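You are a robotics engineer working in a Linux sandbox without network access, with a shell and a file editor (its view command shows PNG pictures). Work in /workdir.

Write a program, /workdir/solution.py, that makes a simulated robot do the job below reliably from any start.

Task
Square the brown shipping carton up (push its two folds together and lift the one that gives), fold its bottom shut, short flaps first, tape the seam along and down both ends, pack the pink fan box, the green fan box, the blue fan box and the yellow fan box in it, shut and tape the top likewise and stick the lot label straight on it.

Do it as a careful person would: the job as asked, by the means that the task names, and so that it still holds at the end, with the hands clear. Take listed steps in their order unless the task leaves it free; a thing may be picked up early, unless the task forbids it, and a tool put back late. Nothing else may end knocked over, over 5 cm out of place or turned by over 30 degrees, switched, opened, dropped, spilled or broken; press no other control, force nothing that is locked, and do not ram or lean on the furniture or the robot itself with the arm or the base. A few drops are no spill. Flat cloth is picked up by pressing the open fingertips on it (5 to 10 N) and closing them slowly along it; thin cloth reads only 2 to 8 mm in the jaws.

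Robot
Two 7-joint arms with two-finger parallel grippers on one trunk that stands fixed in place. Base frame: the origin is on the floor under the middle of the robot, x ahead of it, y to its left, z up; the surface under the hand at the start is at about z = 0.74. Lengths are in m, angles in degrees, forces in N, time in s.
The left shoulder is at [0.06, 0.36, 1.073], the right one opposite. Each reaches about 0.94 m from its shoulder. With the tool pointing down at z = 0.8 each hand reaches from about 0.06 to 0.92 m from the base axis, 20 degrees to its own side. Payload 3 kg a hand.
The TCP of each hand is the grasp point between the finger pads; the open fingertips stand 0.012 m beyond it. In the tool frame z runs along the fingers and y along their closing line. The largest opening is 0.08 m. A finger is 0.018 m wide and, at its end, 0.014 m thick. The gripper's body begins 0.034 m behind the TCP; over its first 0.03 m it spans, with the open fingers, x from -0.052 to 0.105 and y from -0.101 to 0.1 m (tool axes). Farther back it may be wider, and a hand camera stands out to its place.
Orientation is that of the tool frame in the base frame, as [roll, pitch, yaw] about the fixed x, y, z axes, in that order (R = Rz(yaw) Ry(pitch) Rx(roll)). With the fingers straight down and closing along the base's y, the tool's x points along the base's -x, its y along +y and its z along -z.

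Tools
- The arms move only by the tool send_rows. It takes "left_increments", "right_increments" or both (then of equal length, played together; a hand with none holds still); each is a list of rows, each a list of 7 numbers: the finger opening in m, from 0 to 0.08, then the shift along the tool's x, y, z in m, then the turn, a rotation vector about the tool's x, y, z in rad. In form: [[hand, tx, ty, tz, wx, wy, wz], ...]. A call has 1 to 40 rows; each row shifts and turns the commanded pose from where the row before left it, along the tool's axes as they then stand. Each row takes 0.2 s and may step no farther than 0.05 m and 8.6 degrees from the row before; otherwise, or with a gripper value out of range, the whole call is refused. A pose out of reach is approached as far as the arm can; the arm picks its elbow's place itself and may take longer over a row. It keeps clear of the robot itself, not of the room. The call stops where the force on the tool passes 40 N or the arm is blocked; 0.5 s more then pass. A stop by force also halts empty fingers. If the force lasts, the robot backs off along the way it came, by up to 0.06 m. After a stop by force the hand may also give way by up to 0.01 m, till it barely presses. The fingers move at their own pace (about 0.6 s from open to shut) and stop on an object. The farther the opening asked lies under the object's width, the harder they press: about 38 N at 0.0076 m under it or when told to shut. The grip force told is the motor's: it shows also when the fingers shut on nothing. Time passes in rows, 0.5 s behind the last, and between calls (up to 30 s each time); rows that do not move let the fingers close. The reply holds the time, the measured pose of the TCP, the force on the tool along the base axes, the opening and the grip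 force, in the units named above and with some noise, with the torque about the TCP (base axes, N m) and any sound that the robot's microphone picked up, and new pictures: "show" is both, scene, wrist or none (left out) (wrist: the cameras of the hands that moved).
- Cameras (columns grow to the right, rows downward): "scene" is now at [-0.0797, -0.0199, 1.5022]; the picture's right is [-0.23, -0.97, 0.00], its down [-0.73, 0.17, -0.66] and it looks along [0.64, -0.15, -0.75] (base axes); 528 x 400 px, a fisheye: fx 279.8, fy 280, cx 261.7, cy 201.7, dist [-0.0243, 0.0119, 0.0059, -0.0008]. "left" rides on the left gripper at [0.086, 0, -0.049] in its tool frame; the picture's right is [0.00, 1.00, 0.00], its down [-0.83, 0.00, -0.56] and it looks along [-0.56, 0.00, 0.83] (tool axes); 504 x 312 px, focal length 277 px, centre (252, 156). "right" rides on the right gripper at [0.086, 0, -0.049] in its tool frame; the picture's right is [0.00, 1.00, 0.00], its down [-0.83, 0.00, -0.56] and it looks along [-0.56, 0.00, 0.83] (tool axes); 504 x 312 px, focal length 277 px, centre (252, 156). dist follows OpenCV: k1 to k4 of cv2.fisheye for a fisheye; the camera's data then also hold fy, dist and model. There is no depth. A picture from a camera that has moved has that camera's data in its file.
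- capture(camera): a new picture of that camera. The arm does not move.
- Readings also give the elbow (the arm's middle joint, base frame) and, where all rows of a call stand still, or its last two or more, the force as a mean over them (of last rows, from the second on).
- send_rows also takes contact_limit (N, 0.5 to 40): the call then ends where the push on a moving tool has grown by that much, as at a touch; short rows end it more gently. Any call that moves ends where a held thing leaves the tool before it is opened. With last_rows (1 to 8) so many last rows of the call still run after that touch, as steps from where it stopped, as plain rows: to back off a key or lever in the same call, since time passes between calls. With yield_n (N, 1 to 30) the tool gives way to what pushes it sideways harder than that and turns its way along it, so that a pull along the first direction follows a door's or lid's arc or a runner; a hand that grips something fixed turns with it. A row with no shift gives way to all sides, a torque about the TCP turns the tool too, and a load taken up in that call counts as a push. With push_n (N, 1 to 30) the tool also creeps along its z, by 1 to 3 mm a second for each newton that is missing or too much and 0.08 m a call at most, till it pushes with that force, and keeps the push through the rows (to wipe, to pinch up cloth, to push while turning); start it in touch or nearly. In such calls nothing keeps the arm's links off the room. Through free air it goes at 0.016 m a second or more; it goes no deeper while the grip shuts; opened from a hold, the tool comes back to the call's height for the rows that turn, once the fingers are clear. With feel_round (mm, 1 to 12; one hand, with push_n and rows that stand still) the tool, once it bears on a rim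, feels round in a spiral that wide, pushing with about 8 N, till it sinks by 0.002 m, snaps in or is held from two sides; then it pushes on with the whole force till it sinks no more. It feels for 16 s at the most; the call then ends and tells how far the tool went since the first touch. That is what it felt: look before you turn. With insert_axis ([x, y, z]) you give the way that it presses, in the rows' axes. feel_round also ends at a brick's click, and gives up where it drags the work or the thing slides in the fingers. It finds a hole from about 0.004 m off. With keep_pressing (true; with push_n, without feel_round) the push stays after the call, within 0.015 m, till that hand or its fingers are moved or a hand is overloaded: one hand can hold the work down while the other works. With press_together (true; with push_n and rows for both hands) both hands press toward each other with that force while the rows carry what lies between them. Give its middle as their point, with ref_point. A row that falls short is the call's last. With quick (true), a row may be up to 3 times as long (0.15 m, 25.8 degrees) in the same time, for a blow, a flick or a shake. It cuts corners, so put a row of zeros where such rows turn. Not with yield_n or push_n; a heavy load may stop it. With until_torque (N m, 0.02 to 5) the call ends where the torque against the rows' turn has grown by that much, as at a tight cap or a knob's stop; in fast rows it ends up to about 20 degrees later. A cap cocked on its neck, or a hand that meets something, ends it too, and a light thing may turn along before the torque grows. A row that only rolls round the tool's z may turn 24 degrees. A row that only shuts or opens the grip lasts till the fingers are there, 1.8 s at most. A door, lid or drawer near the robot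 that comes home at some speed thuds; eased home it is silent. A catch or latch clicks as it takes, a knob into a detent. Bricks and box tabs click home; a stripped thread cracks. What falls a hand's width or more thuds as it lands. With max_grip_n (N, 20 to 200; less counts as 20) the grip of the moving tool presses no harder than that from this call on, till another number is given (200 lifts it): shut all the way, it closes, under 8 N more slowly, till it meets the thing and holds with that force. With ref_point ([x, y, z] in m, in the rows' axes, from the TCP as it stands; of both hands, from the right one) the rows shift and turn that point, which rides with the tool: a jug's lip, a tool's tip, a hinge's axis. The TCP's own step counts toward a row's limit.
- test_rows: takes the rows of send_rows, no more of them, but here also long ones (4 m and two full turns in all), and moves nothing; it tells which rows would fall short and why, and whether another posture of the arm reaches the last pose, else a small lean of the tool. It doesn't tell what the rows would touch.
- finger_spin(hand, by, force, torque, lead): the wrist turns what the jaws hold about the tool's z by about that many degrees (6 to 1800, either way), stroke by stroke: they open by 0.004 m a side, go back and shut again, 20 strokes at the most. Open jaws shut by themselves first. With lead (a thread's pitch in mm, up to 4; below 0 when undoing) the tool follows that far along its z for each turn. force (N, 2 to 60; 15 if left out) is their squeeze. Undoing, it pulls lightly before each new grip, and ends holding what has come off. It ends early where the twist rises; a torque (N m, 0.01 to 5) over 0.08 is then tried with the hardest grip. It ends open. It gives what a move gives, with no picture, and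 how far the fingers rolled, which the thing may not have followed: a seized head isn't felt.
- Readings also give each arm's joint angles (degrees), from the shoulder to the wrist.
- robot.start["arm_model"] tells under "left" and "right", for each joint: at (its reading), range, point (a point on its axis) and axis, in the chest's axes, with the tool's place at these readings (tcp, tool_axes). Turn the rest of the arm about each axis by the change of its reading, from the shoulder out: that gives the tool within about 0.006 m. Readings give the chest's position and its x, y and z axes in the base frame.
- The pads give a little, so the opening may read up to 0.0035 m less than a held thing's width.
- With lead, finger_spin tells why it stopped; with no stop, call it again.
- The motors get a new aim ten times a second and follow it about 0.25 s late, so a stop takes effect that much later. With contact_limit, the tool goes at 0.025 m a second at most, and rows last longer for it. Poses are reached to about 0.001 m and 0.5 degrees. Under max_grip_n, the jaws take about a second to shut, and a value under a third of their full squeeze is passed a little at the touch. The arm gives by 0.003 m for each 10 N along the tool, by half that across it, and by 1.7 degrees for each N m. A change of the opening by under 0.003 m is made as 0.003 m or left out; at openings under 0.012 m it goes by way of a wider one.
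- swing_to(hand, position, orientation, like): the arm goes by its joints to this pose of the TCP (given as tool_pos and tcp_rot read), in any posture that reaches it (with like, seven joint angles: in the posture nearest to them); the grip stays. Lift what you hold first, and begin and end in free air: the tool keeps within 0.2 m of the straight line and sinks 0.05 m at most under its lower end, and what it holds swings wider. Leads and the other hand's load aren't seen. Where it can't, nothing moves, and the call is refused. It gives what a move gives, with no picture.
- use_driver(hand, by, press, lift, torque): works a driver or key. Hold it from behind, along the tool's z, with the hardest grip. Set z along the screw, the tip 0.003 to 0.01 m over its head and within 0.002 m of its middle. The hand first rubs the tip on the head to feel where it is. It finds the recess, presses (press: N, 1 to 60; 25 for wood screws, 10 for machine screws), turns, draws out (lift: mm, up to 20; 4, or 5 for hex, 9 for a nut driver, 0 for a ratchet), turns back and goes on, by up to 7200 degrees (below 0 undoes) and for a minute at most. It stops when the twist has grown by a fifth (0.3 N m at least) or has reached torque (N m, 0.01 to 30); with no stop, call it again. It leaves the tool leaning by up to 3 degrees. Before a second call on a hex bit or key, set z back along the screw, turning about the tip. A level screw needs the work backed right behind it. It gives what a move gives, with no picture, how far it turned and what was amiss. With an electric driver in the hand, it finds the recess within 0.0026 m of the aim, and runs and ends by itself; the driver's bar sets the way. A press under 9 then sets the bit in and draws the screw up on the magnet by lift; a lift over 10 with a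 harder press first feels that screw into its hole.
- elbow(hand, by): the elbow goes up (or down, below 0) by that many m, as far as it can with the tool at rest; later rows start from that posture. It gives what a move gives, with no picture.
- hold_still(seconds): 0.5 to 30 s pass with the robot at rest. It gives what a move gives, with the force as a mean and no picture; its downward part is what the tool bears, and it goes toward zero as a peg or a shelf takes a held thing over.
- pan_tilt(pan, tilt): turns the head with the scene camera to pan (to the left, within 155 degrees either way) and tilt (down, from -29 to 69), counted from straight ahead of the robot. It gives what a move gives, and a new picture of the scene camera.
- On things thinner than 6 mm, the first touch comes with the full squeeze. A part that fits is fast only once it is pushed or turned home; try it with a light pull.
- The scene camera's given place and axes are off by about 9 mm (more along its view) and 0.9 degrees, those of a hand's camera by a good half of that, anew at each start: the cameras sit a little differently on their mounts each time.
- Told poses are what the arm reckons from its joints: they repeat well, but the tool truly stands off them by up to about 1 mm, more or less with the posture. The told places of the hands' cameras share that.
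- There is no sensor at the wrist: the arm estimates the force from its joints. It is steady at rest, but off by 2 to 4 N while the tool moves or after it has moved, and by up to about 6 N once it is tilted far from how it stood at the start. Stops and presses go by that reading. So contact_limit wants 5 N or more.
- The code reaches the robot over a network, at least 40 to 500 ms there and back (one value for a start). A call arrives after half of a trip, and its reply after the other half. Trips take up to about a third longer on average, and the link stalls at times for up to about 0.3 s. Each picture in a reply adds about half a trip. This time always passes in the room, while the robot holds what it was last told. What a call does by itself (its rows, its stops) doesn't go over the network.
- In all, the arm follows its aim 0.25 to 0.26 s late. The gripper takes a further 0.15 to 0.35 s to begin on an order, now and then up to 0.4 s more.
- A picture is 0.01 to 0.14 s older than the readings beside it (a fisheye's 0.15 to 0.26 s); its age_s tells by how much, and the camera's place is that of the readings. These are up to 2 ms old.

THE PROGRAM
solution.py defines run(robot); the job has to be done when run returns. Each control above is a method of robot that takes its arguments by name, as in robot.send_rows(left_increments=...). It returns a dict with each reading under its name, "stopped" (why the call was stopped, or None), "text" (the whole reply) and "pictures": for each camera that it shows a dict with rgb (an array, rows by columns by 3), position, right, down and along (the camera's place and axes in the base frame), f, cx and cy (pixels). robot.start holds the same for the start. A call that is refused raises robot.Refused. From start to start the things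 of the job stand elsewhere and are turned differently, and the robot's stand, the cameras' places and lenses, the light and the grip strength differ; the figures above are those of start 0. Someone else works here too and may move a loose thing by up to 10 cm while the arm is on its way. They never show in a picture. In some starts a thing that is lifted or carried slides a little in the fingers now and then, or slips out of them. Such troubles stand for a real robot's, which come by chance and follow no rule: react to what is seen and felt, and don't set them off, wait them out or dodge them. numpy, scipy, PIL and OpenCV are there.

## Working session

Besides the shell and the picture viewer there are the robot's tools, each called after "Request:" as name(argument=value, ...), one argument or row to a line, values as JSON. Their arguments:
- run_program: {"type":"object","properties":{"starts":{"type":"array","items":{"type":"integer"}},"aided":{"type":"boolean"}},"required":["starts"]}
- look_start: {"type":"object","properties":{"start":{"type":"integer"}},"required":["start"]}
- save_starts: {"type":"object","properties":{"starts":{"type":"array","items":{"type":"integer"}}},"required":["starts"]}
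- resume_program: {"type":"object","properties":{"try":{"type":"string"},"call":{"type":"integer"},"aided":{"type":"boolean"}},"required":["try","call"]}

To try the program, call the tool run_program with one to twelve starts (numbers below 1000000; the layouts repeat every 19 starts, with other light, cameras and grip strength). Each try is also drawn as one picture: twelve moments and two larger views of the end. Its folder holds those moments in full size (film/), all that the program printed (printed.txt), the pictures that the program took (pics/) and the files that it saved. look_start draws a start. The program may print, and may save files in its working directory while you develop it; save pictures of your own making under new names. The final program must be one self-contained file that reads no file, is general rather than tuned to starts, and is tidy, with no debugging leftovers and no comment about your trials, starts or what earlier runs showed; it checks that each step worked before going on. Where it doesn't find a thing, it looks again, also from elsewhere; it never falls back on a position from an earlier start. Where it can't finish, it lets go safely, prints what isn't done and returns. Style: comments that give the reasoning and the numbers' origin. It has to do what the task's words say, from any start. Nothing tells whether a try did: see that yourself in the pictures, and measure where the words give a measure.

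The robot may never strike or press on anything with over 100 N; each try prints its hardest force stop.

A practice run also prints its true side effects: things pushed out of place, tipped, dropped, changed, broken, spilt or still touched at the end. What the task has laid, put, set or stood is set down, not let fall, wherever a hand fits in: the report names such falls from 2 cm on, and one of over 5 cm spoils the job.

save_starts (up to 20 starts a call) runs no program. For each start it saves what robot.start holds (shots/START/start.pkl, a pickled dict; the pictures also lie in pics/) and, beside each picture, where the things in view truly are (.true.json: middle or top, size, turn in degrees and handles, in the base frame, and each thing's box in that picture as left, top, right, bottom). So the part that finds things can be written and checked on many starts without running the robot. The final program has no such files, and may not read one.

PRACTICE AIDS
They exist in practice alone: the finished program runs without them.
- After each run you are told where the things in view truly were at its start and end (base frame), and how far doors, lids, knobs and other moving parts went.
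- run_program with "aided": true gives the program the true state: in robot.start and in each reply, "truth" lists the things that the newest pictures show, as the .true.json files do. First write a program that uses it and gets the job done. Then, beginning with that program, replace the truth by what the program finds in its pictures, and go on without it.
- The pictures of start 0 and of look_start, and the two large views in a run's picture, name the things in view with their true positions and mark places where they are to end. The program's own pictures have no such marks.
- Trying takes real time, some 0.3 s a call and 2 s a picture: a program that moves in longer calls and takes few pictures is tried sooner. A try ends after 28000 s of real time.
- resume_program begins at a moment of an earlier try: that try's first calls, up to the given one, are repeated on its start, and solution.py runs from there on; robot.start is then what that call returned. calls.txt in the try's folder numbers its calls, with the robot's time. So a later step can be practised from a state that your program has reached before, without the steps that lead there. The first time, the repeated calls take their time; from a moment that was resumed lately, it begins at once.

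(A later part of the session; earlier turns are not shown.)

```bash
cd /workdir && cat src/e_poses.py src/c_rig.py
```

```text
# ---------------------------------------------------------------- the hands' poses for each piece of work
# In these, `side` is +1 for the left hand or end and -1 for the right one. A finger's edge is 0.009 from its middle.

EDGE = 0.009
CLEAR_Z = 1.1  # hands swing about above the leaflet and the carton's tallest stance, both about 1.01
PARK = {"left": Pose(np.array([0.40, 0.40, 1.14]), down(-50)), "right": Pose(np.array([0.36, -0.58, 1.16]), down(40))}


def gaze(target, yaw, distance, lean=0):
    """Turns the hand's camera, which looks 34 degrees off the fingers, on a point."""
    R = down(yaw, lean)
    return Pose(target - distance * leaning(heading(yaw), 34 + lean) - R @ [0.086, 0, -0.049], R, 0.08)


def watching(side, spot, height=0.87):
    """Sees the carton, top and end wall, from beyond one end, and leaves the head its view."""
    return gaze(np.append(spot[:2], height), spot[2] + 90 + 90 * side, 0.42, 8)


def dragging(hand, point):
    """Shut fingers on a point, leaning away from the shoulder for more reach."""
    away = heading(bearing(point - SHOULDER[hand]))
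    return tip_at(point, frame(leaning(away, 20), away), 0.0, -EDGE)


def at_fold(side, spot, along, height, lean, flank):
    """A point of the fingers' flank (x, z in the tool's frame) at a fold of the carton; the hand leans to the left."""
    middle, e, f = axes(spot, height)
    R = frame(leaning(-e, lean), side * e)
    return Pose(middle + e * along - f * 0.015 - R @ [flank[0], 0, flank[1]], R, 0.04)


END_WALL, RAISED = 0.17, 72  # up to this angle of the end walls the left fingertips have room at the lower fold


def lower_wall(angle):
    """How far along the flat carton's e the lower wall's middle lies once the end walls stand at an angle."""
    return 0.0815 - END_WALL * (1 - cosd(min(angle, RAISED)))


def leaning_over(spot, angle, radius=0.1695):
    """The right hand on the tube's upper right edge, with the end walls at an angle; `spot` is the flat carton's.

    The fingers just touch at a radius of 0.1745 round the lower right edge; less presses the tube onto the table.
    """
    along = lower_wall(RAISED) - 0.12 - radius * cosd(angle - 4)
    return at_fold(-1, spot, along, TABLE + BOARD + radius * sind(angle - 4), 30, (0, 0))


def raising(side, spot, angle, squeeze, up=0.0):
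    """The right fold goes straight up while the left hand follows the other; beyond RAISED it goes over to the left.

    From 40 degrees on the hands lean: the left one stays clear of its wall, the right one comes to rest on its edge.
    Past 81 degrees the left hand backs off, but still keeps the tube from sliding away.
    """
    lean = min(30, max(0, angle - 40))
    if side > 0:
        along = lower_wall(angle) + 0.1225 + 0.0014 * max(0, angle - 81)
        # Leaning fingertips that rub on the table dig in, so they rise by 0.002 once the wall gives them a hold.
        height = np.interp(angle, (20, 40), (0.7415, 0.7435)) + 2 * EDGE * sind(0.8 * lean)
        pose = at_fold(1, spot, along, height, 0.8 * lean, (-EDGE, 0.012))
    elif angle <= RAISED:
        pose = at_fold(-1, spot, -0.2055, max(0.7535, 0.7475 + END_WALL * sind(angle)), lean, (-EDGE, 0))
    else:
        pose = leaning_over(spot, angle, np.interp(angle, (82, 102), (0.179, 0.1695)))  # pressed sooner, the fold jams
    return pose.moved(Z * up - side * squeeze * heading(spot[2]))


def at_end(side, point, azimuth, roll, half, tilt=6):
    """Fingertips against an end wall, `half` from the middle. Rolling from -90 to 0 turns the near side up.

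    The left hand lags by 15 degrees, which lifts the far end of its body over the label feeder.
    """
    e = heading(azimuth)
    up = rot(e, roll - 15 * (side > 0)) @ Z
    tilt *= cosd(roll)
    R = frame(-side * e * cosd(tilt) - up * sind(tilt), up)
    return tip_at(point + side * e * half + up * EDGE, R, 0.02, EDGE)


class Turn(NamedTuple):
    """A quarter turn: the grip (towards the robot, up) from the carton's middle, and how far beyond the work spot it lands."""
    before: Stance
    after: Stance
    grip: tuple
    beyond: float
    tilt: float  # the hands rise to this as they set the carton down, to keep the wrists off the table's things


TURNS = (Turn(TUBE, BOTTOM_UP, (0.02, 0.061), 0, 6), Turn(BOTTOM_UP, ON_SIDE, (0.02, 0.0235), 0.043, 6),
         Turn(ON_SIDE, UPRIGHT, (0.028, 0.058), 0, 25))
TURN_Z = 1.02  # the carton's far corner swings 0.22 under the grip


def landing(turn, work):
    return np.append(work[:2] + axes(work)[2][:2] * turn.beyond, work[2])


def turn_grips(turn, start, goal):
    near, up = turn.grip
    return (axes(start, turn.before.height + up)[0] - axes(start)[2] * near,
            axes(goal, turn.after.height + near + 0.0005)[0] + axes(goal)[2] * up)


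# Heights of the short flaps' hinges, of the long flaps' hinges and of the shut flaps' face.
LEVELS = {BOTTOM_UP: (0.923, 0.927, 0.929), UPRIGHT: (0.841, 0.843, 0.845)}
HINGE_ALONG, HINGE_ACROSS = 0.122, 0.087


def inside(spot, z, along, across=0.027, roll=0, opening=None):
    """Fingers down, closing along the seam. At 0.027 across, camera and body just fit between the long flaps."""
    middle, e, f = axes(spot, z)
    return Pose(middle + e * along + f * across, frame(leaning(e, roll), -f), opening)


def on_short_flap(side, spot, inward, height):
    """The back of the inner finger, 0.054 from the TCP, inside and above a short bottom flap's hinge."""
    return inside(spot, LEVELS[BOTTOM_UP][0] + height + 0.012, side * (HINGE_ALONG - inward + 0.054), opening=0.08)


def at_corner(side, spot, inward, height, across, roll, opening=0.08, far=False):
    """From beyond an end, one finger on the short top flap (the near one, or the far one's pad), one by the far flap."""
    middle, e, f = axes(spot, LEVELS[UPRIGHT][0] + height)
    up = rot(e, roll) @ Z
    R = frame(-side * e * cosd(20) - up * sind(20), up)
    finger = (opening / 2 if far else -opening / 2 - 0.014) * np.sign(R[:, 1] @ f)
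    return tip_at(middle + side * e * (HINGE_ALONG - inward) + f * across, R, opening, -EDGE, finger)


def on_long_flap(side, spot, stance, angle, radius=0.062, off=0.0):
    """Fingertips on a long flap that stands at an angle: the left hand has the near one, the right hand the far one.

    Each hand keeps to its own side, for the arms to pass, and they lean apart as their fingertips come together.
    """
    middle, e, f = axes(spot, LEVELS[stance][1])
    inward = side * f
    normal = Z * sind(angle) - inward * cosd(angle)
    tip = middle + side * e * 0.025 - inward * HINGE_ACROSS + (inward * sind(angle) + Z * cosd(angle)) * radius
    R = rot(normal, 15 * cosd(angle)) @ frame(leaning(inward, min(25, 5 + angle / 3)), -inward)
    return tip_at(tip + normal * (0.002 + off), R, 0.06, -EDGE if angle < 65 else EDGE)


def holding(spot, stance, height, along, yaw=60):
    """The left hand astride the seam, a finger on each long flap, leaning out of the gun's way."""
    middle, e, _ = axes(spot, LEVELS[stance][2] + height)
    away = -heading(spot[2] + yaw)
    return tip_at(middle + e * along, frame(leaning(away, 40), away), 0.08, -EDGE)


def standing_by(spot, stance):
    """Where the left hand waits while the gun passes."""
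    return holding(spot, stance, 0.06, 0.05, 50).moved(-0.16 * axes(spot)[2])


# The jaws hold the gun's handle; a `hold` is the gun's pitch in them and the TCP's x and z in the gun's frame.
NOMINAL_HOLD = (85, -0.12, 0)  # the handle's tail then just swings past the palm
NOSE, ROLLER, ROLLER_RADIUS = np.array([0.1535, -0.017, -0.029]), np.array([0.1415, -0.0505, 0]), 0.012
AT_WALL, LEG = HALF_LENGTH + ROLLER_RADIUS, 0.047  # with the roller so far down an end, the tape runs 0.06 down it
# The tape sticks under 4 N, but the handle pries the jaws open at 0.032 N m per N of grip. Going up an end, the gun's
# weight helps, the more the farther it leans over the carton; beyond STEEP its side plate would meet the edge.
# Going down one, its weight takes 0.68 N m of that, so it pushes nearly end on, which still needs a FIRM grip.
STEEP, LEVEL, FIRM = -71, -8, 33


def gun_holding(hold):
    return Pose(np.array([hold[1], -0.017, hold[2]]), rot(Y, -hold[0]) @ down(0), 0.0)


def pivoting(spot, hold, pitch):
    """The hand on the handle while the gun, nose on the table, is pitched up and turns in the loose jaws.

    The last third of the turn comes from leaning the hand instead, which saves reach.
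    """
    turned, lean = rot(Z, spot[2]), max(0, pitch - 15) * 0.4
    nose = place(NOSE + Z * GUN_Z, spot)
    return Pose(nose + turned @ rot(Y, pitch - lean) @ (gun_holding(hold).position - NOSE), down(spot[2], lean), 0.0)


def rolling(spot, stance, hold, along, height, pitch, normal=0, push=0):
    """The gun's roller at a place beside the carton, pressing with `push` on a face whose normal is given as an angle
    (0 left end, 90 top, 180 right end). The gun's nose points along e at a pitch of 0 and down at -90.
    """
    middle, e, f = axes(spot, LEVELS[stance][2] + height)
    roller, outward = middle + e * along, e * cosd(normal) + Z * sind(normal)
    gun, hand = rot(f, pitch) @ np.column_stack([e, Z, f]), gun_holding(hold)
    position = roller + gun @ (hand.position - ROLLER)
    # Measured give in m per N: the arm's, and mainly the wrist's, across the long lever of the gun.
    soft = np.cross(f, unit(roller - position))
    give = 0.0004 * Z * outward[2] + 0.0003 * outward + 0.0029 * soft * (soft @ outward)
    return Pose(position - push * give, gun @ hand.R, 0.0)


def gun_approach(spot, stance, hold):
    """From the right, over the raised flaps, to beside the left end. It starts nearer the robot, to stay in reach."""
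    way = ((-0.27, 0.04, -55, 0.1), (-0.15, 0.08, -55, 0.06), (0, 0.08, -55, 0), (0.17, 0.075, -60, 0), (0.19, 0, -70, 0),
           (0.18, -0.03, -80, 0))
    return [rolling(spot, stance, hold, *key).moved(-nearer * axes(spot)[2]) for *key, nearer in way]


def gun_turning(spot, stance, hold):
    """The gun hangs beyond the right end and turns half round, the way that the wrist's last joint allows."""
    return [rolling(shifted(spot, -0.2, 0, turn), stance, hold, 0, 0.06, -85) for turn in (0, 90, 180)]


def up_the_end(spot, stance, hold):
    """The roller's way up the end at the spot's head and on to the seam. The card's edge is soft, so it cuts the corner."""
    gun, radius = partial(rolling, spot, stance, hold), ROLLER_RADIUS
    corner = [gun(HALF_LENGTH - 0.008 * sind(a) + radius * cosd(a), radius * sind(a) - 0.006 * cosd(a), STEEP, a, 8 - a / 40)
              for a in range(0, 91, 10)]
    return [gun(0.17, -LEG, STEEP), *[gun(AT_WALL, -LEG, STEEP, 0, 8)] * 3, *corner, gun(0.085, radius, STEEP, 90, 5.8)]


# The held gun is shown to the left camera above the work, where both arms reach well. The camera looks along the
# side plate, which then hides nothing.
SHOWING = {"left": gaze(np.array([0.36, -0.31, 1.19]), -105, 0.3, 21),
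           "right": rolling((0.36, -0.2, 90), BOTTOM_UP, NOMINAL_HOLD, -0.06, 0.11, -55)}

# A `grip` on a fan box: camera at its tail (0) or head (180), TCP beyond its middle, lean, TCP's height.
PACKING_GRIPS = [(flip, 0.018, 0, 0.771) for flip in (0, 180)]
OTHER_GRIPS = [(flip, offset, lean, z) for lean in (0, 12, -12, 24, -24) for z in (0.771, 0.776)
               for offset in (0.016, -0.016, 0.034, -0.034) for flip in (0, 180)]


def on_box(spot, grip):
    flip, offset, lean, z = grip
    return Pose(np.append(spot[:2], z) + heading(spot[2] + flip) * offset, down(spot[2] + flip, lean), 0.066)


def box_holding(values):
    """The hand in a box's frame: the TCP beyond its middle, the TCP's height, and how far the box has tilted."""
    return on_box((0, 0, 0), (0, values[0], values[2], values[1]))


def with_label(tip, direction, slope, opening):
    """Fingers along a direction and sloping down, one above and one below the label; the camera is on their right."""
    return tip_at(tip, frame(leaning(direction, 90 - slope), np.cross(direction, Z)), opening)


def peeling(label, pulled, opening=0.0):
    """Pinches the label 0.015 in from its loose end and peels it at 50 degrees; `pulled` is below 0 on the way in."""
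    middle, u, _ = axes(label, LABEL_Z + 0.006)
    way = u if pulled < 0 else u * (1 - cosd(50)) + Z * sind(50)
    return with_label(middle - u * (LABEL_HALF[0] - 0.015) + way * pulled, u, 36 + min(6, max(0, pulled * 400)), opening)


LABEL_ACROSS = 0.043  # the middle of the far top flap, where the leaflet shows the label


def laying(spot, along, height, opening=0.0):
    middle, e, f = axes(spot, LEVELS[UPRIGHT][2] + height)
    return with_label(middle + f * LABEL_ACROSS + e * along, -e, 55, opening)


def dabbing(spot, along, height):
    middle, e, f = axes(spot, LEVELS[UPRIGHT][2] + height)
    return tip_at(middle + f * LABEL_ACROSS + e * along, frame(leaning(e, 25), -e), 0.03, EDGE)


# ---------------------------------------------------------------- moving the robot

class Pose(NamedTuple):
    """A hand's place, orientation and opening; an opening of None stays as it is."""
    position: np.ndarray
    R: np.ndarray
    opening: float = None

    def moved(self, shift):
        return self._replace(position=self.position + shift)

    def raised(self, z):
        return self.moved(Z * (z - self.position[2]))

    def opened(self, opening):
        return self._replace(opening=opening)


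def tip_at(point, R, opening, x=0.0, y=0.0):
    """The pose that puts a point (x, y) of the plane of the fingertips at `point`."""
    return Pose(point - R @ [x, y, 0.012], R, opening)


def increment(start, goal):
    """The row that leads from one pose to another."""
    spin = Rotation.from_matrix(start.R.T @ goal.R).as_rotvec()
    opening = start.opening if goal.opening is None else goal.opening
    return [float(value) for value in (opening, *((goal.position - start.position) @ start.R), *spin)]


def between(start, goal, share):
    opening, *row = increment(start, goal)
    shift, spin = np.reshape(row, (2, 3)) * share
    return Pose(start.position + start.R @ shift, start.R @ cv2.Rodrigues(spin)[0], opening)


# Among the things a hand sinks by no more than this a row: with the stop's delay, a blow then stays under 85 N.
SINK = 0.011


class Touched(Trouble):
    """A move with a contact limit has met something."""


class Dropped(Trouble):
    """What a hand held has left it."""


class Refused(Trouble):
    """The robot has not taken a call."""


class Rig:
    """The robot's calls, in terms of poses in the base frame."""

    def __init__(self, robot):
        self.robot, self.readings = robot, dict(robot.start)
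        self.aim = {hand: self.pose(hand) for hand in HANDS}
        self.cameras = {name: Camera(name) for name in ("scene", *HANDS)}

    def call(self, control, **arguments):
        try:
            reply = getattr(self.robot, control)(**arguments)
        except self.robot.Refused as refusal:
            raise Refused(f"the robot refused a call ({refusal})") from None
        self.readings.update(reply)
        return reply

    def pose(self, hand):
        R = Rotation.from_euler("xyz", self.readings[hand + "_tcp_rot"], degrees=True).as_matrix()
        return Pose(np.array(self.readings[hand + "_tool_pos"]), R, min(0.08, max(0.0, self.opening(hand))))

    def opening(self, hand):
        return self.readings[hand + "_opening"]

    def joints(self, hand):
        return np.array(self.readings[hand + "_joint angles"])

    def force(self, hand):
        return np.array(self.readings[hand + "_contact_force"])

    def wait(self, seconds):
        self.call("hold_still", seconds=seconds)

    def move(self, left=None, right=None, step=0.04, turn=7.5, loose=False, **options):
        """Straight moves through poses, both hands' in step, by at most `step` m and `turn` degrees a row.

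        Any stop is trouble, except with `loose` that something has left the jaws.
        """
        paths = {hand: [path] if isinstance(path, Pose) else list(path)
                 for hand, path in zip(HANDS, (left, right)) if path is not None}
        poses = {hand: [self.aim[hand]] for hand in paths}
        for i in range(max(map(len, paths.values()))):
            legs = {hand: (poses[hand][-1], path[min(i, len(path) - 1)]) for hand, path in paths.items()}
            sizes = [np.linalg.norm(np.reshape(increment(*leg)[1:], (2, 3)), axis=1) for leg in legs.values()]
            sinking = [start.position[2] - goal.position[2] for start, goal in legs.values() if goal.position[2] < 1.05]
            count = max(1, math.ceil(max(*np.max(sizes, 0) / [step, math.radians(turn)], max(sinking, default=0) / SINK) - 1e-6))
            for hand, leg in legs.items():
                poses[hand] += [between(*leg, (k + 1) / count) for k in range(count)]
        while len(poses[hand]) > 1:
            rows = {hand + "_increments": [increment(*pair) for pair in zip(way, way[1:41])] for hand, way in poses.items()}
            reply = self.call("send_rows", **rows, **options)
            stop = reply["stopped"] or next((key for key in reply if "out of reach" in key), None)
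            row = re.search(r"row (\d+)", stop or "")
            poses = {hand: way[min(int(row[1]) if row else 40, len(way) - 1):] for hand, way in poses.items()}
            for hand, way in poses.items():
                self.aim[hand] = self.pose(hand).opened(way[0].opening) if stop else way[0]
            if stop and loose and "left the tool" in stop:
                return self.move(**poses, step=step, turn=turn, loose=loose, **options)
            if stop:
                kind = Touched if "as much as was asked" in stop else Dropped if "left the tool" in stop else Trouble
                raise kind(f"a move ended early ({stop})")

    def grip(self, hand, opening, force=200):
        """Opens or shuts the fingers, with at most this force, and gives the opening they come to."""
        self.move(**{hand: [self.aim[hand].opened(opening)] * 6}, max_grip_n=force, loose=True)
        return self.opening(hand)

    def swing(self, hand, pose, like):
        """Goes through free air to a pose, in the posture nearest to some joint angles. The opening stays."""
        def go(position, R, joints):
            angles = Rotation.from_matrix(R).as_euler("xyz", degrees=True)
            try:
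                reply = self.call("swing_to", hand=hand, position=position.tolist(), orientation=angles.tolist(), like=joints.tolist())
            except Refused:
                return False
            self.aim[hand] = self.pose(hand).opened(self.aim[hand].opening)
            if reply["stopped"]:
                raise Trouble(f"the {hand} arm was stopped: {reply['stopped']}")
            return True

        if go(pose.position, pose.R, like):
            return
        # A wide change of the wrist strays too far from the straight line: stop half way, fingers down.
        ends = np.array([self.pose(hand).position, pose.position])
        middle = np.append(ends.mean(0)[:2], ends[:, 2].max() + 0.03)
        stops = [(down(yaw), joints) for yaw in range(0, 360, 15) for joints, _ in postures(hand, middle, down(yaw))[:1]]
        stops.sort(key=lambda stop: abs(stop[1] - (like + self.joints(hand)) / 2).sum())
        if not any(go(middle, *stop) and go(pose.position, pose.R, like) for stop in stops[:3]):
            raise Trouble(f"the {hand} arm finds no way to {pose.position.round(2)}")

    def picture(self, name):
        data = self.call("capture", camera=name)["pictures"][name]
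        robot = [arm_spheres(hand, self.joints(hand)) for hand in HANDS] + [hand_spheres(*self.pose(hand)) for hand in HANDS]
        return Picture(self.cameras[name], data, np.concatenate(robot))
```

```bash
cd /workdir && cat src/d_things.py src/f_plan.py
```

```text
# ---------------------------------------------------------------- the things' shapes (measured sizes)

TABLE_WIDTH = 1.24
HALF_LENGTH, HALF_WIDTH = 0.1238, 0.0885  # of the made-up carton, outside
HALF_WALL, FLAP, BOARD = 0.0505, 0.0865, 0.0035
FLAT_HALF_LENGTH, FLAT_HALF_WIDTH = 0.206, 0.1365
CREASE = 0.035  # the upper layer's middle crease lies this far from the flat carton's middle, towards e
BOX_HALF = np.array([0.065, 0.0225, 0.019])
BOX_COLOURS = ("pink", "green", "blue", "yellow")
LABEL_HALF, LABEL_Z = np.array([0.057, 0.038]), 0.815

FLAT_CARTON = np.concatenate([
    cuboid((-FLAT_HALF_LENGTH, -HALF_WALL, TABLE), (FLAT_HALF_LENGTH, HALF_WALL, TABLE + 0.009)),
    cuboid((-CREASE, -FLAT_HALF_WIDTH, TABLE), (0.202, FLAT_HALF_WIDTH, TABLE + BOARD)),
    cuboid((-0.202, -0.1335, TABLE + 0.004), (0.202, 0.1335, TABLE + 0.009)),
    cuboid((-0.202, -FLAT_HALF_WIDTH, TABLE + 0.0095), (CREASE, FLAT_HALF_WIDTH, TABLE + 0.013))])
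FAN_BOX = cuboid(-BOX_HALF, BOX_HALF) + Z * (TABLE + BOX_HALF[2])
# The label's heading runs from its loose end to the back of the feeder.
LABEL = cuboid((*-LABEL_HALF, LABEL_Z), (*LABEL_HALF, LABEL_Z))[4:5]
FEEDER = cuboid((-0.028, -0.06, TABLE), (0.085, 0.06, LABEL_Z))
# The leaflet's board leans back from its foot.
LEAFLET = np.array([[(0, -0.21, TABLE), (0, 0.21, TABLE), (0.13, 0.21, 1.005), (0.13, -0.21, 1.005)]])
# The gun (handle, roll and tape) lies on its side, heading from handle to nose; its frame's origin is GUN_Z high.
ROLL = np.array([0.036, 0.0105, 0])
GUN = np.concatenate([cuboid((-0.152, -0.0258, -0.015), (-0.0265, -0.0062, 0.015)), drum(*ROLL[:2], 0.054, -0.024, 0.024),
                      [[(0.084, 0.035, -0.024), (0.084, 0.035, 0.024), (0.131, -0.056, 0.024), (0.131, -0.056, -0.024)]]])
GUN_Z = 0.769


def lying(colour, quads, spot=(0, 0, 0)):
    return Thing(colour, lambda values: place(quads, values), spot)


def carried(colour, quads, pose, holding, values, spread):
    """A thing in a hand; `holding(values)` gives the hand's pose in the thing's own frame."""
    def shape(values):
        hand = holding(values)
        return (quads - hand.position) @ hand.R @ pose.R.T + pose.position

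    return Thing(colour, shape, values, spread)


class Stance(NamedTuple):
    """How the made-up carton stands: on a long wall or not, the height of its middle, and if the lower end is shut."""
    on_wall: bool
    height: float
    shut: bool


TUBE, BOTTOM_UP = Stance(True, 0.8285, False), Stance(False, 0.8765, False)
ON_SIDE, UPRIGHT = Stance(True, 0.8285, True), Stance(False, 0.792, True)


def carton_quads(stance, values):
    """Values: the spot, the walls' skew, and how far the upper flaps are folded in (left, near, right, far).

    On a long wall, the upper flaps point at the robot and a positive skew leans the top to the right.
    """
    skew, flaps, half = values[3], values[4:], Z * HALF_WALL
    corners = np.array([(u * HALF_LENGTH + v * HALF_WIDTH * sind(skew), v * HALF_WIDTH * cosd(skew), 0)
                        for u, v in ((1, -1), (1, 1), (-1, 1), (-1, -1))])
    quads = []
    for i, (a, b, angle) in enumerate(zip(corners, np.roll(corners, -1, 0), flaps)):
        quads.append([a - half, b - half, b + half, a + half])
        along = unit(b - a)
        for up, fold in ((Z, angle), (-Z, 90 * stance.shut)):
            hinge = up * (HALF_WALL + BOARD / 2 * sind(fold) - (0 if i % 2 else BOARD))
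            p, q = a + hinge + along * BOARD, b + hinge - along * BOARD
            tip = FLAP * (up * cosd(fold) + np.array([-along[1], along[0], 0]) * sind(fold))
            quads.append([p, q, q + tip, p + tip])
    if stance.on_wall:
        return place(np.array(quads) @ rot(X, 90), values) + Z * (TABLE + HALF_WIDTH * cosd(skew))
    return place(quads, values) + Z * stance.height


def made_up(stance, spot, flaps=(0, 0, 0, 0), skew=0):
    return Thing("card", lambda values: carton_quads(stance, values), (*spot, skew, *flaps), (0.05, 0.05, 20, 5, 8, 8, 8, 8))


# ---------------------------------------------------------------- finding them on the table

def find_table(picture):
    """The table's near left corner and its heading away from the robot.

    In front, the grey top ends in a dark band; on the left it ends where anything else begins.
    """
    top, dark = picture.mask("table") * picture.clear, (picture.bright < 0.5 * picture.grey_level) * picture.clear
    offsets = np.arange(0.15, 0.7, 0.002)

    def front(angle):
        points = grid((0, 0, angle), offsets, np.arange(-0.7, 0.3, 0.01), TABLE)
        both = picture.sample(top, points)[6:] * picture.sample(dark, points)[:-6]
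        return np.convolve(both.sum(1), np.ones(5) / 5, "same")

    scores = {angle: front(angle) for angle in np.arange(-15, 15.1, 0.5)}
    angle = max(scores, key=lambda a: scores[a].max())
    if scores[angle].max() < 20:
        raise Trouble("the table's edge was not found")
    near = offsets[scores[angle].argmax() + 3]
    share = picture.sample(top, grid((0, 0, angle), near + np.arange(0.03, 0.4, 0.01), offsets, TABLE)).mean(0)
    left = offsets[np.cumsum(share - 0.3).argmax()]
    return np.array([*place([near, left, 0], (0, 0, angle))[:2], angle])


def find(thing, picture, table, area, height, headings, depth=0.6):
    """Searches the table for a thing, starting at each patch of its colour that has about its `area` (m^2)."""
    cell = 0.004
    along, across = np.arange(0, depth, cell), np.arange(-TABLE_WIDTH, -0.005, cell)
    top = grid(table, along, across, TABLE)
    on_table = np.zeros_like(picture.clear)
    cv2.fillPoly(on_table, [np.int32(picture.project(np.concatenate([top[0], top[:, -1], top[-1, ::-1], top[::-1, 0]])))], 1)
    points = grid(table, along, across, height)
    patches = np.uint8(picture.sample(picture.mask(thing.colour) * picture.clear * on_table, points) > 0.5)
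    patches = cv2.morphologyEx(patches, cv2.MORPH_CLOSE, np.ones((3, 3), np.uint8))
    count, labels, stats, _ = cv2.connectedComponentsWithStats(patches)
    middles = [points[labels == i].mean(0)[:2] for i in range(1, count) if stats[i, cv2.CC_STAT_AREA] * cell ** 2 > 0.2 * area]
    if not middles:
        raise Trouble(f"nothing {thing.colour} was found on the table")
    search(thing, [picture], [(*middle, angle) for middle in middles for angle in headings], within=on_table)
    return thing


def find_box(colour, picture, table):
    return find(lying(colour, FAN_BOX), picture, table, 0.008, 0.77, range(0, 180, 20))


def find_gun(picture, table):
    """The roll alone does not tell the heading, so the search starts all round it."""
    gun = find(lying("gun", GUN + Z * GUN_Z), picture, table, 0.012, GUN_Z, range(0, 360, 30))
    roll = place(ROLL, gun.spot)
    search(gun, [picture], [(*(roll - rot(Z, a) @ ROLL)[:2], a) for a in range(0, 360, 6)], steps=(0.01, 0.01, 4))
    gun.values[2] = wrap(gun.values[2])
    return gun


def find_label(picture, table):
    """The white label is told from other white things by the dark feeder that it lies on."""
    inner = np.array([*place([0.05, -0.03, 0], table)[:2], table[2]])
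    feeder = find(lying("dark", FEEDER), picture, inner, 0.012, 0.79, range(0, 360, 30), depth=0.5)
    label = lying("white", LABEL)
    middle = place([0.03, 0, 0], feeder.spot)
    near = np.zeros_like(picture.clear)
    cv2.fillConvexPoly(near, np.int32(picture.project(middle + Z * LABEL_Z + [heading(a) * 0.11 for a in range(0, 360, 20)])), 1)
    guesses = [(middle[0] + dx, middle[1], angle) for dx in (-0.03, 0) for angle in range(-90, 90, 12)]
    search(label, [picture], guesses, steps=(0.01, 0.01, 8), within=near)
    label.values[2] = wrap(label.values[2], 180)  # a feeder offers the loose end to the worker
    return label


def find_leaflet(picture, table):
    leaflet = lying("white", LEAFLET)
    board = cv2.morphologyEx(np.uint8(picture.mask("white")), cv2.MORPH_CLOSE, np.ones((11, 11), np.uint8))
    guesses = grid(table, np.arange(0.3, 0.6, 0.05), np.arange(-1.1, -0.1, 0.06), 0).reshape(-1, 3) + [0, 0, table[2]]
    search(leaflet, [picture], guesses, steps=(0.02, 0.02, 4), mask=board)
    return leaflet


def find_flat_carton(picture, table):
    return find(lying("card", FLAT_CARTON), picture, table, 0.11, 0.75, range(0, 180, 15), depth=0.45)


def crease_side(spot, pictures):
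    """+1 if the dark crease on top of the flat carton lies on the side of its heading, else -1."""
    contrast = {1: 0.0, -1: 0.0}
    for picture, side in itertools.product(pictures, contrast):
        points = grid(spot, side * CREASE + np.arange(-0.014, 0.0141, 0.001), np.arange(-0.12, 0.12, 0.005), 0.753)
        seen = picture.sample(picture.clear * picture.mask("card"), points[[0, -1]]).min(0) > 0.9
        if seen.sum() > 10:
            profile = picture.sample(picture.bright, points)[:, seen].mean(1)
            contrast[side] += 1 - profile.min() / np.median(profile)
    return max(contrast, key=contrast.get)


def bare_parts(spot, top, pictures):
    """Which of the seam and the ends lack tape. Its colour is 1.9 times as saturated as the card's.

    A highlight can bleach it in one picture, so each place counts with the picture that shows it best.
    """
    middle, e, f = axes(spot, top)
    places = [("seam", middle + e * along, Z) for along in np.linspace(-0.11, 0.11, 12)]
    places += [(f"{hand} end", middle + side * e * HALF_LENGTH - Z * depth, side * e)
               for hand, side in SIDE.items() for depth in (0.013, 0.032, 0.051)]

    def taped(point, normal, picture):
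        points = point + f * np.array([[-0.008], [0.008], [-0.055], [0.055]])
        if unit(picture.data["position"] - point) @ normal < 0.2 or picture.sample(picture.clear, points).min() < 1:
            return False
        saturation = picture.sample(abs(picture.chroma) / (picture.bright + 1), points)
        return saturation[:2].min() > 1.3 * saturation[2:].mean()

    return {part for part, *where in places if not any(taped(*where, picture) for picture in pictures)}


# ---------------------------------------------------------------- planning where to work
# A `block` (spot, low corner, high corner) is something to keep clear of. A trial gives a score: 1 or more is at ease,
# 0 or less is impossible.

ROOM, MARGIN = 0.012, 8  # distance from things and from a joint's limit that count as at ease


def feeder_blocks(label):
    return [(label, (-0.028, -0.062, TABLE), (0.087, 0.062, LABEL_Z)), (label, (*-LABEL_HALF, 0.808), (*LABEL_HALF, LABEL_Z))]


def leaflet_blocks(leaflet):
    return [(leaflet, (0.026 * i, -0.21, TABLE), (0.2, 0.21, TABLE + 0.053 * (i + 1))) for i in range(5)]


def gun_blocks(gun):
    return [(gun, (-0.153, -0.028, TABLE), (0, -0.004, 0.785)), (gun, (-0.02, -0.045, TABLE), (0.092, 0.066, 0.798)),
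            (gun, (0.06, -0.064, TABLE), (0.156, 0.02, 0.798))]


def box_block(box):
    return box, (*-BOX_HALF[:2], TABLE), (*BOX_HALF[:2], TABLE + 2 * BOX_HALF[2])


def carton_block(spot, stance, top=None):
    if stance is None:
        return spot, (-FLAT_HALF_LENGTH, -FLAT_HALF_WIDTH, TABLE), (FLAT_HALF_LENGTH, FLAT_HALF_WIDTH, TABLE + 0.013)
    half_width = HALF_WALL + FLAP if stance.on_wall else HALF_WIDTH
    top = top or stance.height + (HALF_WIDTH if stance.on_wall else HALF_WALL + FLAP)
    return spot, (-HALF_LENGTH, -half_width, TABLE), (HALF_LENGTH, half_width, top)


def gap(spheres, blocks):
    least = 1.0
    for spot, low, high in blocks:
        local = (spheres[:, :3] - [spot[0], spot[1], 0]) @ rot(Z, spot[2])
        beyond = np.maximum(low - local, local - high)
        least = min(least, (np.linalg.norm(np.maximum(beyond, 0), axis=1) + np.minimum(beyond.max(1), 0) - spheres[:, 3]).min())
    return least


def rims(quads):
    """Points along the edges of quads, as spheres without size."""
    points = quads[:, :, None] + (np.roll(quads, -1, 1) - quads)[:, :, None] * np.arange(8)[:, None] / 8
    return np.pad(points.reshape(-1, 3), ((0, 0), (0, 1)))


def filled(use):
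    """The spheres that a use of space fills, and the ease of reaching it. A use is (hand, pose) or spheres."""
    if isinstance(use, np.ndarray):
        return use, 1
    hand, pose = use
    joints, margin = posture(hand, pose.position, pose.R)
    spheres = hand_spheres(pose.position, pose.R, 0.08 if pose.opening is None else pose.opening)
    return spheres if joints is None else np.concatenate([spheres, arm_spheres(hand, joints)]), margin / MARGIN


def trials(uses, blocks, room=ROOM):
    for use in uses:
        spheres, ease = filled(use)
        yield min(ease, gap(spheres, blocks) / room)


class NoRoom(Trouble):
    """No candidate passes its trials."""


def best_of(candidates, tried, what, least=0.0):
    """The first candidate that is at ease in all its trials, or else the one whose worst trial is best."""
    best, best_score = None, least
    for candidate in candidates:
        score = 1
        for trial in tried(candidate):
            score = min(score, trial)
            if score <= best_score:
                break
        else:
            best, best_score = candidate, score
            if score == 1:
                break
    if best is None:
        raise NoRoom(f"there is no room for {what}")
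    return best


def depth_on(table, point):
    """How far a point lies inside the table's front and left edges."""
    ahead, left, _ = (np.append(point[:2], 0) - axes(table)[0]) @ rot(Z, table[2])
    return min(ahead, -left)


def turn_uses(turn, start, goal, tilt):
    first, last = turn_grips(turn, start, goal)
    for hand, side in SIDE.items():
        for half in (0.118, 0.145):
            yield hand, at_end(side, last, goal[2], 0, half, tilt)
            yield hand, at_end(side, first, start[2], -90, half)
        yield hand, at_end(side, np.append(last[:2], CLEAR_Z), goal[2], 0, 0.19)
        yield hand, at_end(side, np.append(first[:2], CLEAR_Z), start[2], -90, 0.19)
    for stance, spot in ((turn.before, start), (turn.after, goal)):
        yield rims(made_up(stance, spot).quads())


def work_uses(work):
    """The outermost poses of all that is done at the work spot, but for the label."""
    for side in (-1, 1):
        yield "left", inside(work, 0.783, side * 0.027, roll=side * 13, opening=0.066)
        yield "left", inside(work, 0.88, side * 0.014, roll=side * 13, opening=0.066)
    yield "left", inside(work, 1.0, 0)
    for turn, following in zip(TURNS[::-1], TURNS[-2::-1]):
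        yield from turn_uses(turn, landing(following, work), landing(turn, work), turn.tilt)
    for hand, side in SIDE.items():
        yield hand, at_corner(side, work, 0.024, -0.008, 0.023, -43, 0.02)
        yield hand, at_corner(side, work, 0.024, 0.004, 0.045, -7, 0.064, True)
        yield hand, at_corner(side, work, -0.015, 0.05, 0.023, -25)
        yield hand, on_short_flap(side, work, -0.02, 0.17)
        for stance in LEVELS:
            yield hand, on_long_flap(side, work, stance, 0, off=0.02).moved(Z * 0.1)
            yield hand, on_long_flap(side, work, stance, 84, 0.047)
    for stance in LEVELS:
        for pose in (holding(work, stance, -0.014, -0.075), holding(work, stance, -0.014, 0.06), standing_by(work, stance)):
            yield "left", pose
        for pose in gun_approach(work, stance, NOMINAL_HOLD) + gun_turning(work, stance, NOMINAL_HOLD):
            yield "right", pose
        for key in ((0.124, 0.012, STEEP), (-0.112, 0.012, LEVEL), (-0.2, -0.03, LEVEL)):
            yield "right", rolling(work, stance, NOMINAL_HOLD, *key)


def nose_use(work):
    """The gun's nose where the top tape begins."""
    middle, e, _ = axes(work, LEVELS[UPRIGHT][2] - LEG)
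    return np.array([(*(middle + e * 0.17 + Z * 0.02), 0.04), (*(middle + e * 0.22 + Z * 0.1), 0.056)])


def flat_rims(spot):
    return rims(place(FLAT_CARTON[[5, 17]], spot))


def squaring_uses(spot, work):
    yield flat_rims(spot)
    for (hand, side), key in itertools.product(SIDE.items(), ((RAISED, 0.002), (0, -0.008))):
        yield hand, raising(side, spot, *key)
    yield "right", leaning_over(spot, 135)
    tube = shifted(spot, lower_wall(RAISED))
    yield from turn_uses(TURNS[0], tube, work, TURNS[0].tilt)
    yield rims(made_up(TUBE, shifted(tube, 0.075), skew=-45).quads())


def spots_near(spot, table, depths, lefts, headings, per_degree):
    """Spots at some depths on the table, the nearest to a wished one first."""
    spots = [np.array([table[0] + depth - (y - table[1]) * math.tan(math.radians(table[2])), y, angle])
             for depth in depths for y in lefts for angle in headings]
    return sorted(spots, key=lambda other: np.linalg.norm((other - spot) * [1, 1, per_degree]))


def plan_work(table, label, blocks):
    """Where the carton is folded, packed and taped. Turned a little to the right, both arms reach round it best."""
    def tried(work):
        yield (depth_on(table, work) - 0.089) / 0.02
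        yield gap(nose_use(work), feeder_blocks(label)) / ROOM
        yield from trials(work_uses(work), blocks)

    spots = spots_near((0.52, -0.2, 70), table, np.arange(0.11, 0.22, 0.02), np.arange(-0.26, -0.03, 0.02), range(65, 91, 5), 0.005)
    return best_of(spots, tried, "the work")


def drag_points(start, goal, share):
    """Where the two hands press on a carton that is dragged; they pass side by side half way."""
    spot = start + (goal - start) * share
    across = heading(80 + (goal[2] - start[2]) * (share - 0.5)) * 0.09
    return {hand: axes(spot)[0] + side * across for hand, side in SIDE.items()}


def plan_drag(start, goal, table, blocks):
    """The spots through which the flat carton is dragged: straight, or by way of one where it has room to turn."""
    leeway = min(ROOM, gap(flat_rims(start), blocks) - 0.002)

    def tried(way):
        for a, b in zip(way, way[1:]):
            for share in np.linspace(0.1, 1, 10):
                yield (gap(flat_rims(a + (b - a) * share), blocks) - leeway) / 0.002 + 1
                yield min(depth_on(table, point) for point in drag_points(a, b, share).values()) / 0.03

    turning = [shifted((*start[:2], 0), x, y, start[2]) for x in np.arange(-0.16, 0.1, 0.02) for y in np.arange(-0.1, 0.11, 0.02)]
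    turning.sort(key=lambda via: np.linalg.norm((via - start)[:2]) + np.linalg.norm((via - goal)[:2]))
    return best_of([[start, goal]] + [[start, via, goal] for via in turning], tried, "dragging the carton")


def plan_squaring(flat, work, table, blocks):
    """The spot nearest to the flat carton at which it can be squared up and then taken between the hands."""
    def tried(spot):
        yield (depth_on(table, spot) - 0.08) / 0.02
        yield from trials(squaring_uses(spot, work), blocks)

    spots = spots_near(flat, table, np.arange(0.1, 0.26, 0.02), np.arange(-0.36, 0, 0.02), range(65, 101, 5), 0.002)
    return best_of([flat, *spots] if 65 <= flat[2] <= 100 else spots, tried, "squaring the carton")


def plan_labelling(carton, label, table, blocks):
    """The spot nearest to the shut carton at which it leaves the hand room to come at the label."""
    def tried(spot):
        yield (depth_on(table, spot) - 0.085) / 0.02
        yield gap(rims(made_up(UPRIGHT, spot, (90,) * 4).quads()), blocks) / ROOM
        yield from trials([("left", peeling(label, pulled, 0.04)) for pulled in (-0.035, 0)], [carton_block(spot, UPRIGHT, 0.845)])
        yield from trials([("left", laying(spot, 0.042, 0.18)), ("left", laying(spot, 0.032, 0.035)),
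                           ("left", laying(spot, 0.09, 0.04)), ("right", dabbing(spot, -0.052, 0))], blocks)

    spots = spots_near(carton, table, np.arange(0.105, 0.24, 0.02), np.arange(-0.44, 0.2, 0.02), [carton[2]], 0)
    return best_of([carton, *spots], tried, "labelling the carton")


def grip_trials(box, grip, blocks):
    pose = on_box(box, grip)
    yield from trials([("left", pose), ("left", pose.raised(0.92))], blocks + [box_block(box)], 0.008)
    yield gap(rims(place(FAN_BOX, box) + Z * 0.05), blocks) / 0.002  # it may lie under the label


def plan_grip(box, grips, blocks):
    return best_of(grips, lambda grip: grip_trials(box, grip, blocks), "the fingers at a fan box", least=0.45)


def plan_slide(box, table, blocks):
    """For a box that the fingers cannot get round: a fingertip's pose on it, and a shift that brings it into the open."""
    leeway = min(0.004, gap(rims(place(FAN_BOX, box)), blocks) - 0.002)

    def tried(shift):
        for share in (1, 0.25, 0.5, 0.75):
            yield (gap(rims(place(FAN_BOX, box + shift * share)), blocks) - leeway) / 0.002 + 1
        yield min(depth_on(table, corner) for corner in place(FAN_BOX[4], box + shift)) / 0.02
        yield max(min(grip_trials(box + shift, grip, blocks)) for grip in OTHER_GRIPS[:8])

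    shift = best_of([heading(a) * way for way in (0.03, 0.05, 0.07, 0.1) for a in range(0, 360, 20)], tried, "sliding a fan box")
    poses = [tip_at(np.append(box[:2], 0.775), down(yaw, lean), 0.0) for lean in (0, 15) for yaw in range(0, 360, 30)]
    return best_of(poses, lambda pose: trials([("left", pose), ("left", pose.moved(shift))], blocks, 0.008), "a finger on a fan box"), shift


def plan_box_place(box, grip, taken, table, blocks):
    """A place for a box that is clear of the spheres `taken` and where it can be picked up for packing."""
    def tried(spot):
        yield min(depth_on(table, corner) for corner in place(FAN_BOX[4], spot)) / 0.02
        yield gap(taken, [box_block(spot)]) / 0.03
        yield gap(rims(place(FAN_BOX, spot)), blocks) / 0.045
        yield from grip_trials(spot, grip, blocks)
        yield from grip_trials(spot, PACKING_GRIPS[grip[0] // 180], blocks)

    spots = [np.array([x, y, angle + grip[0]]) for x in np.arange(0.36, 0.82, 0.03) for y in np.arange(-0.1, 0.5, 0.03)
             for angle in (0, 90, -90, 180)]
    spots.sort(key=lambda spot: np.linalg.norm((spot - box)[:2]) + 0.0005 * abs(wrap(spot[2] - box[2])))
    return best_of(spots, tried, "a box")
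```

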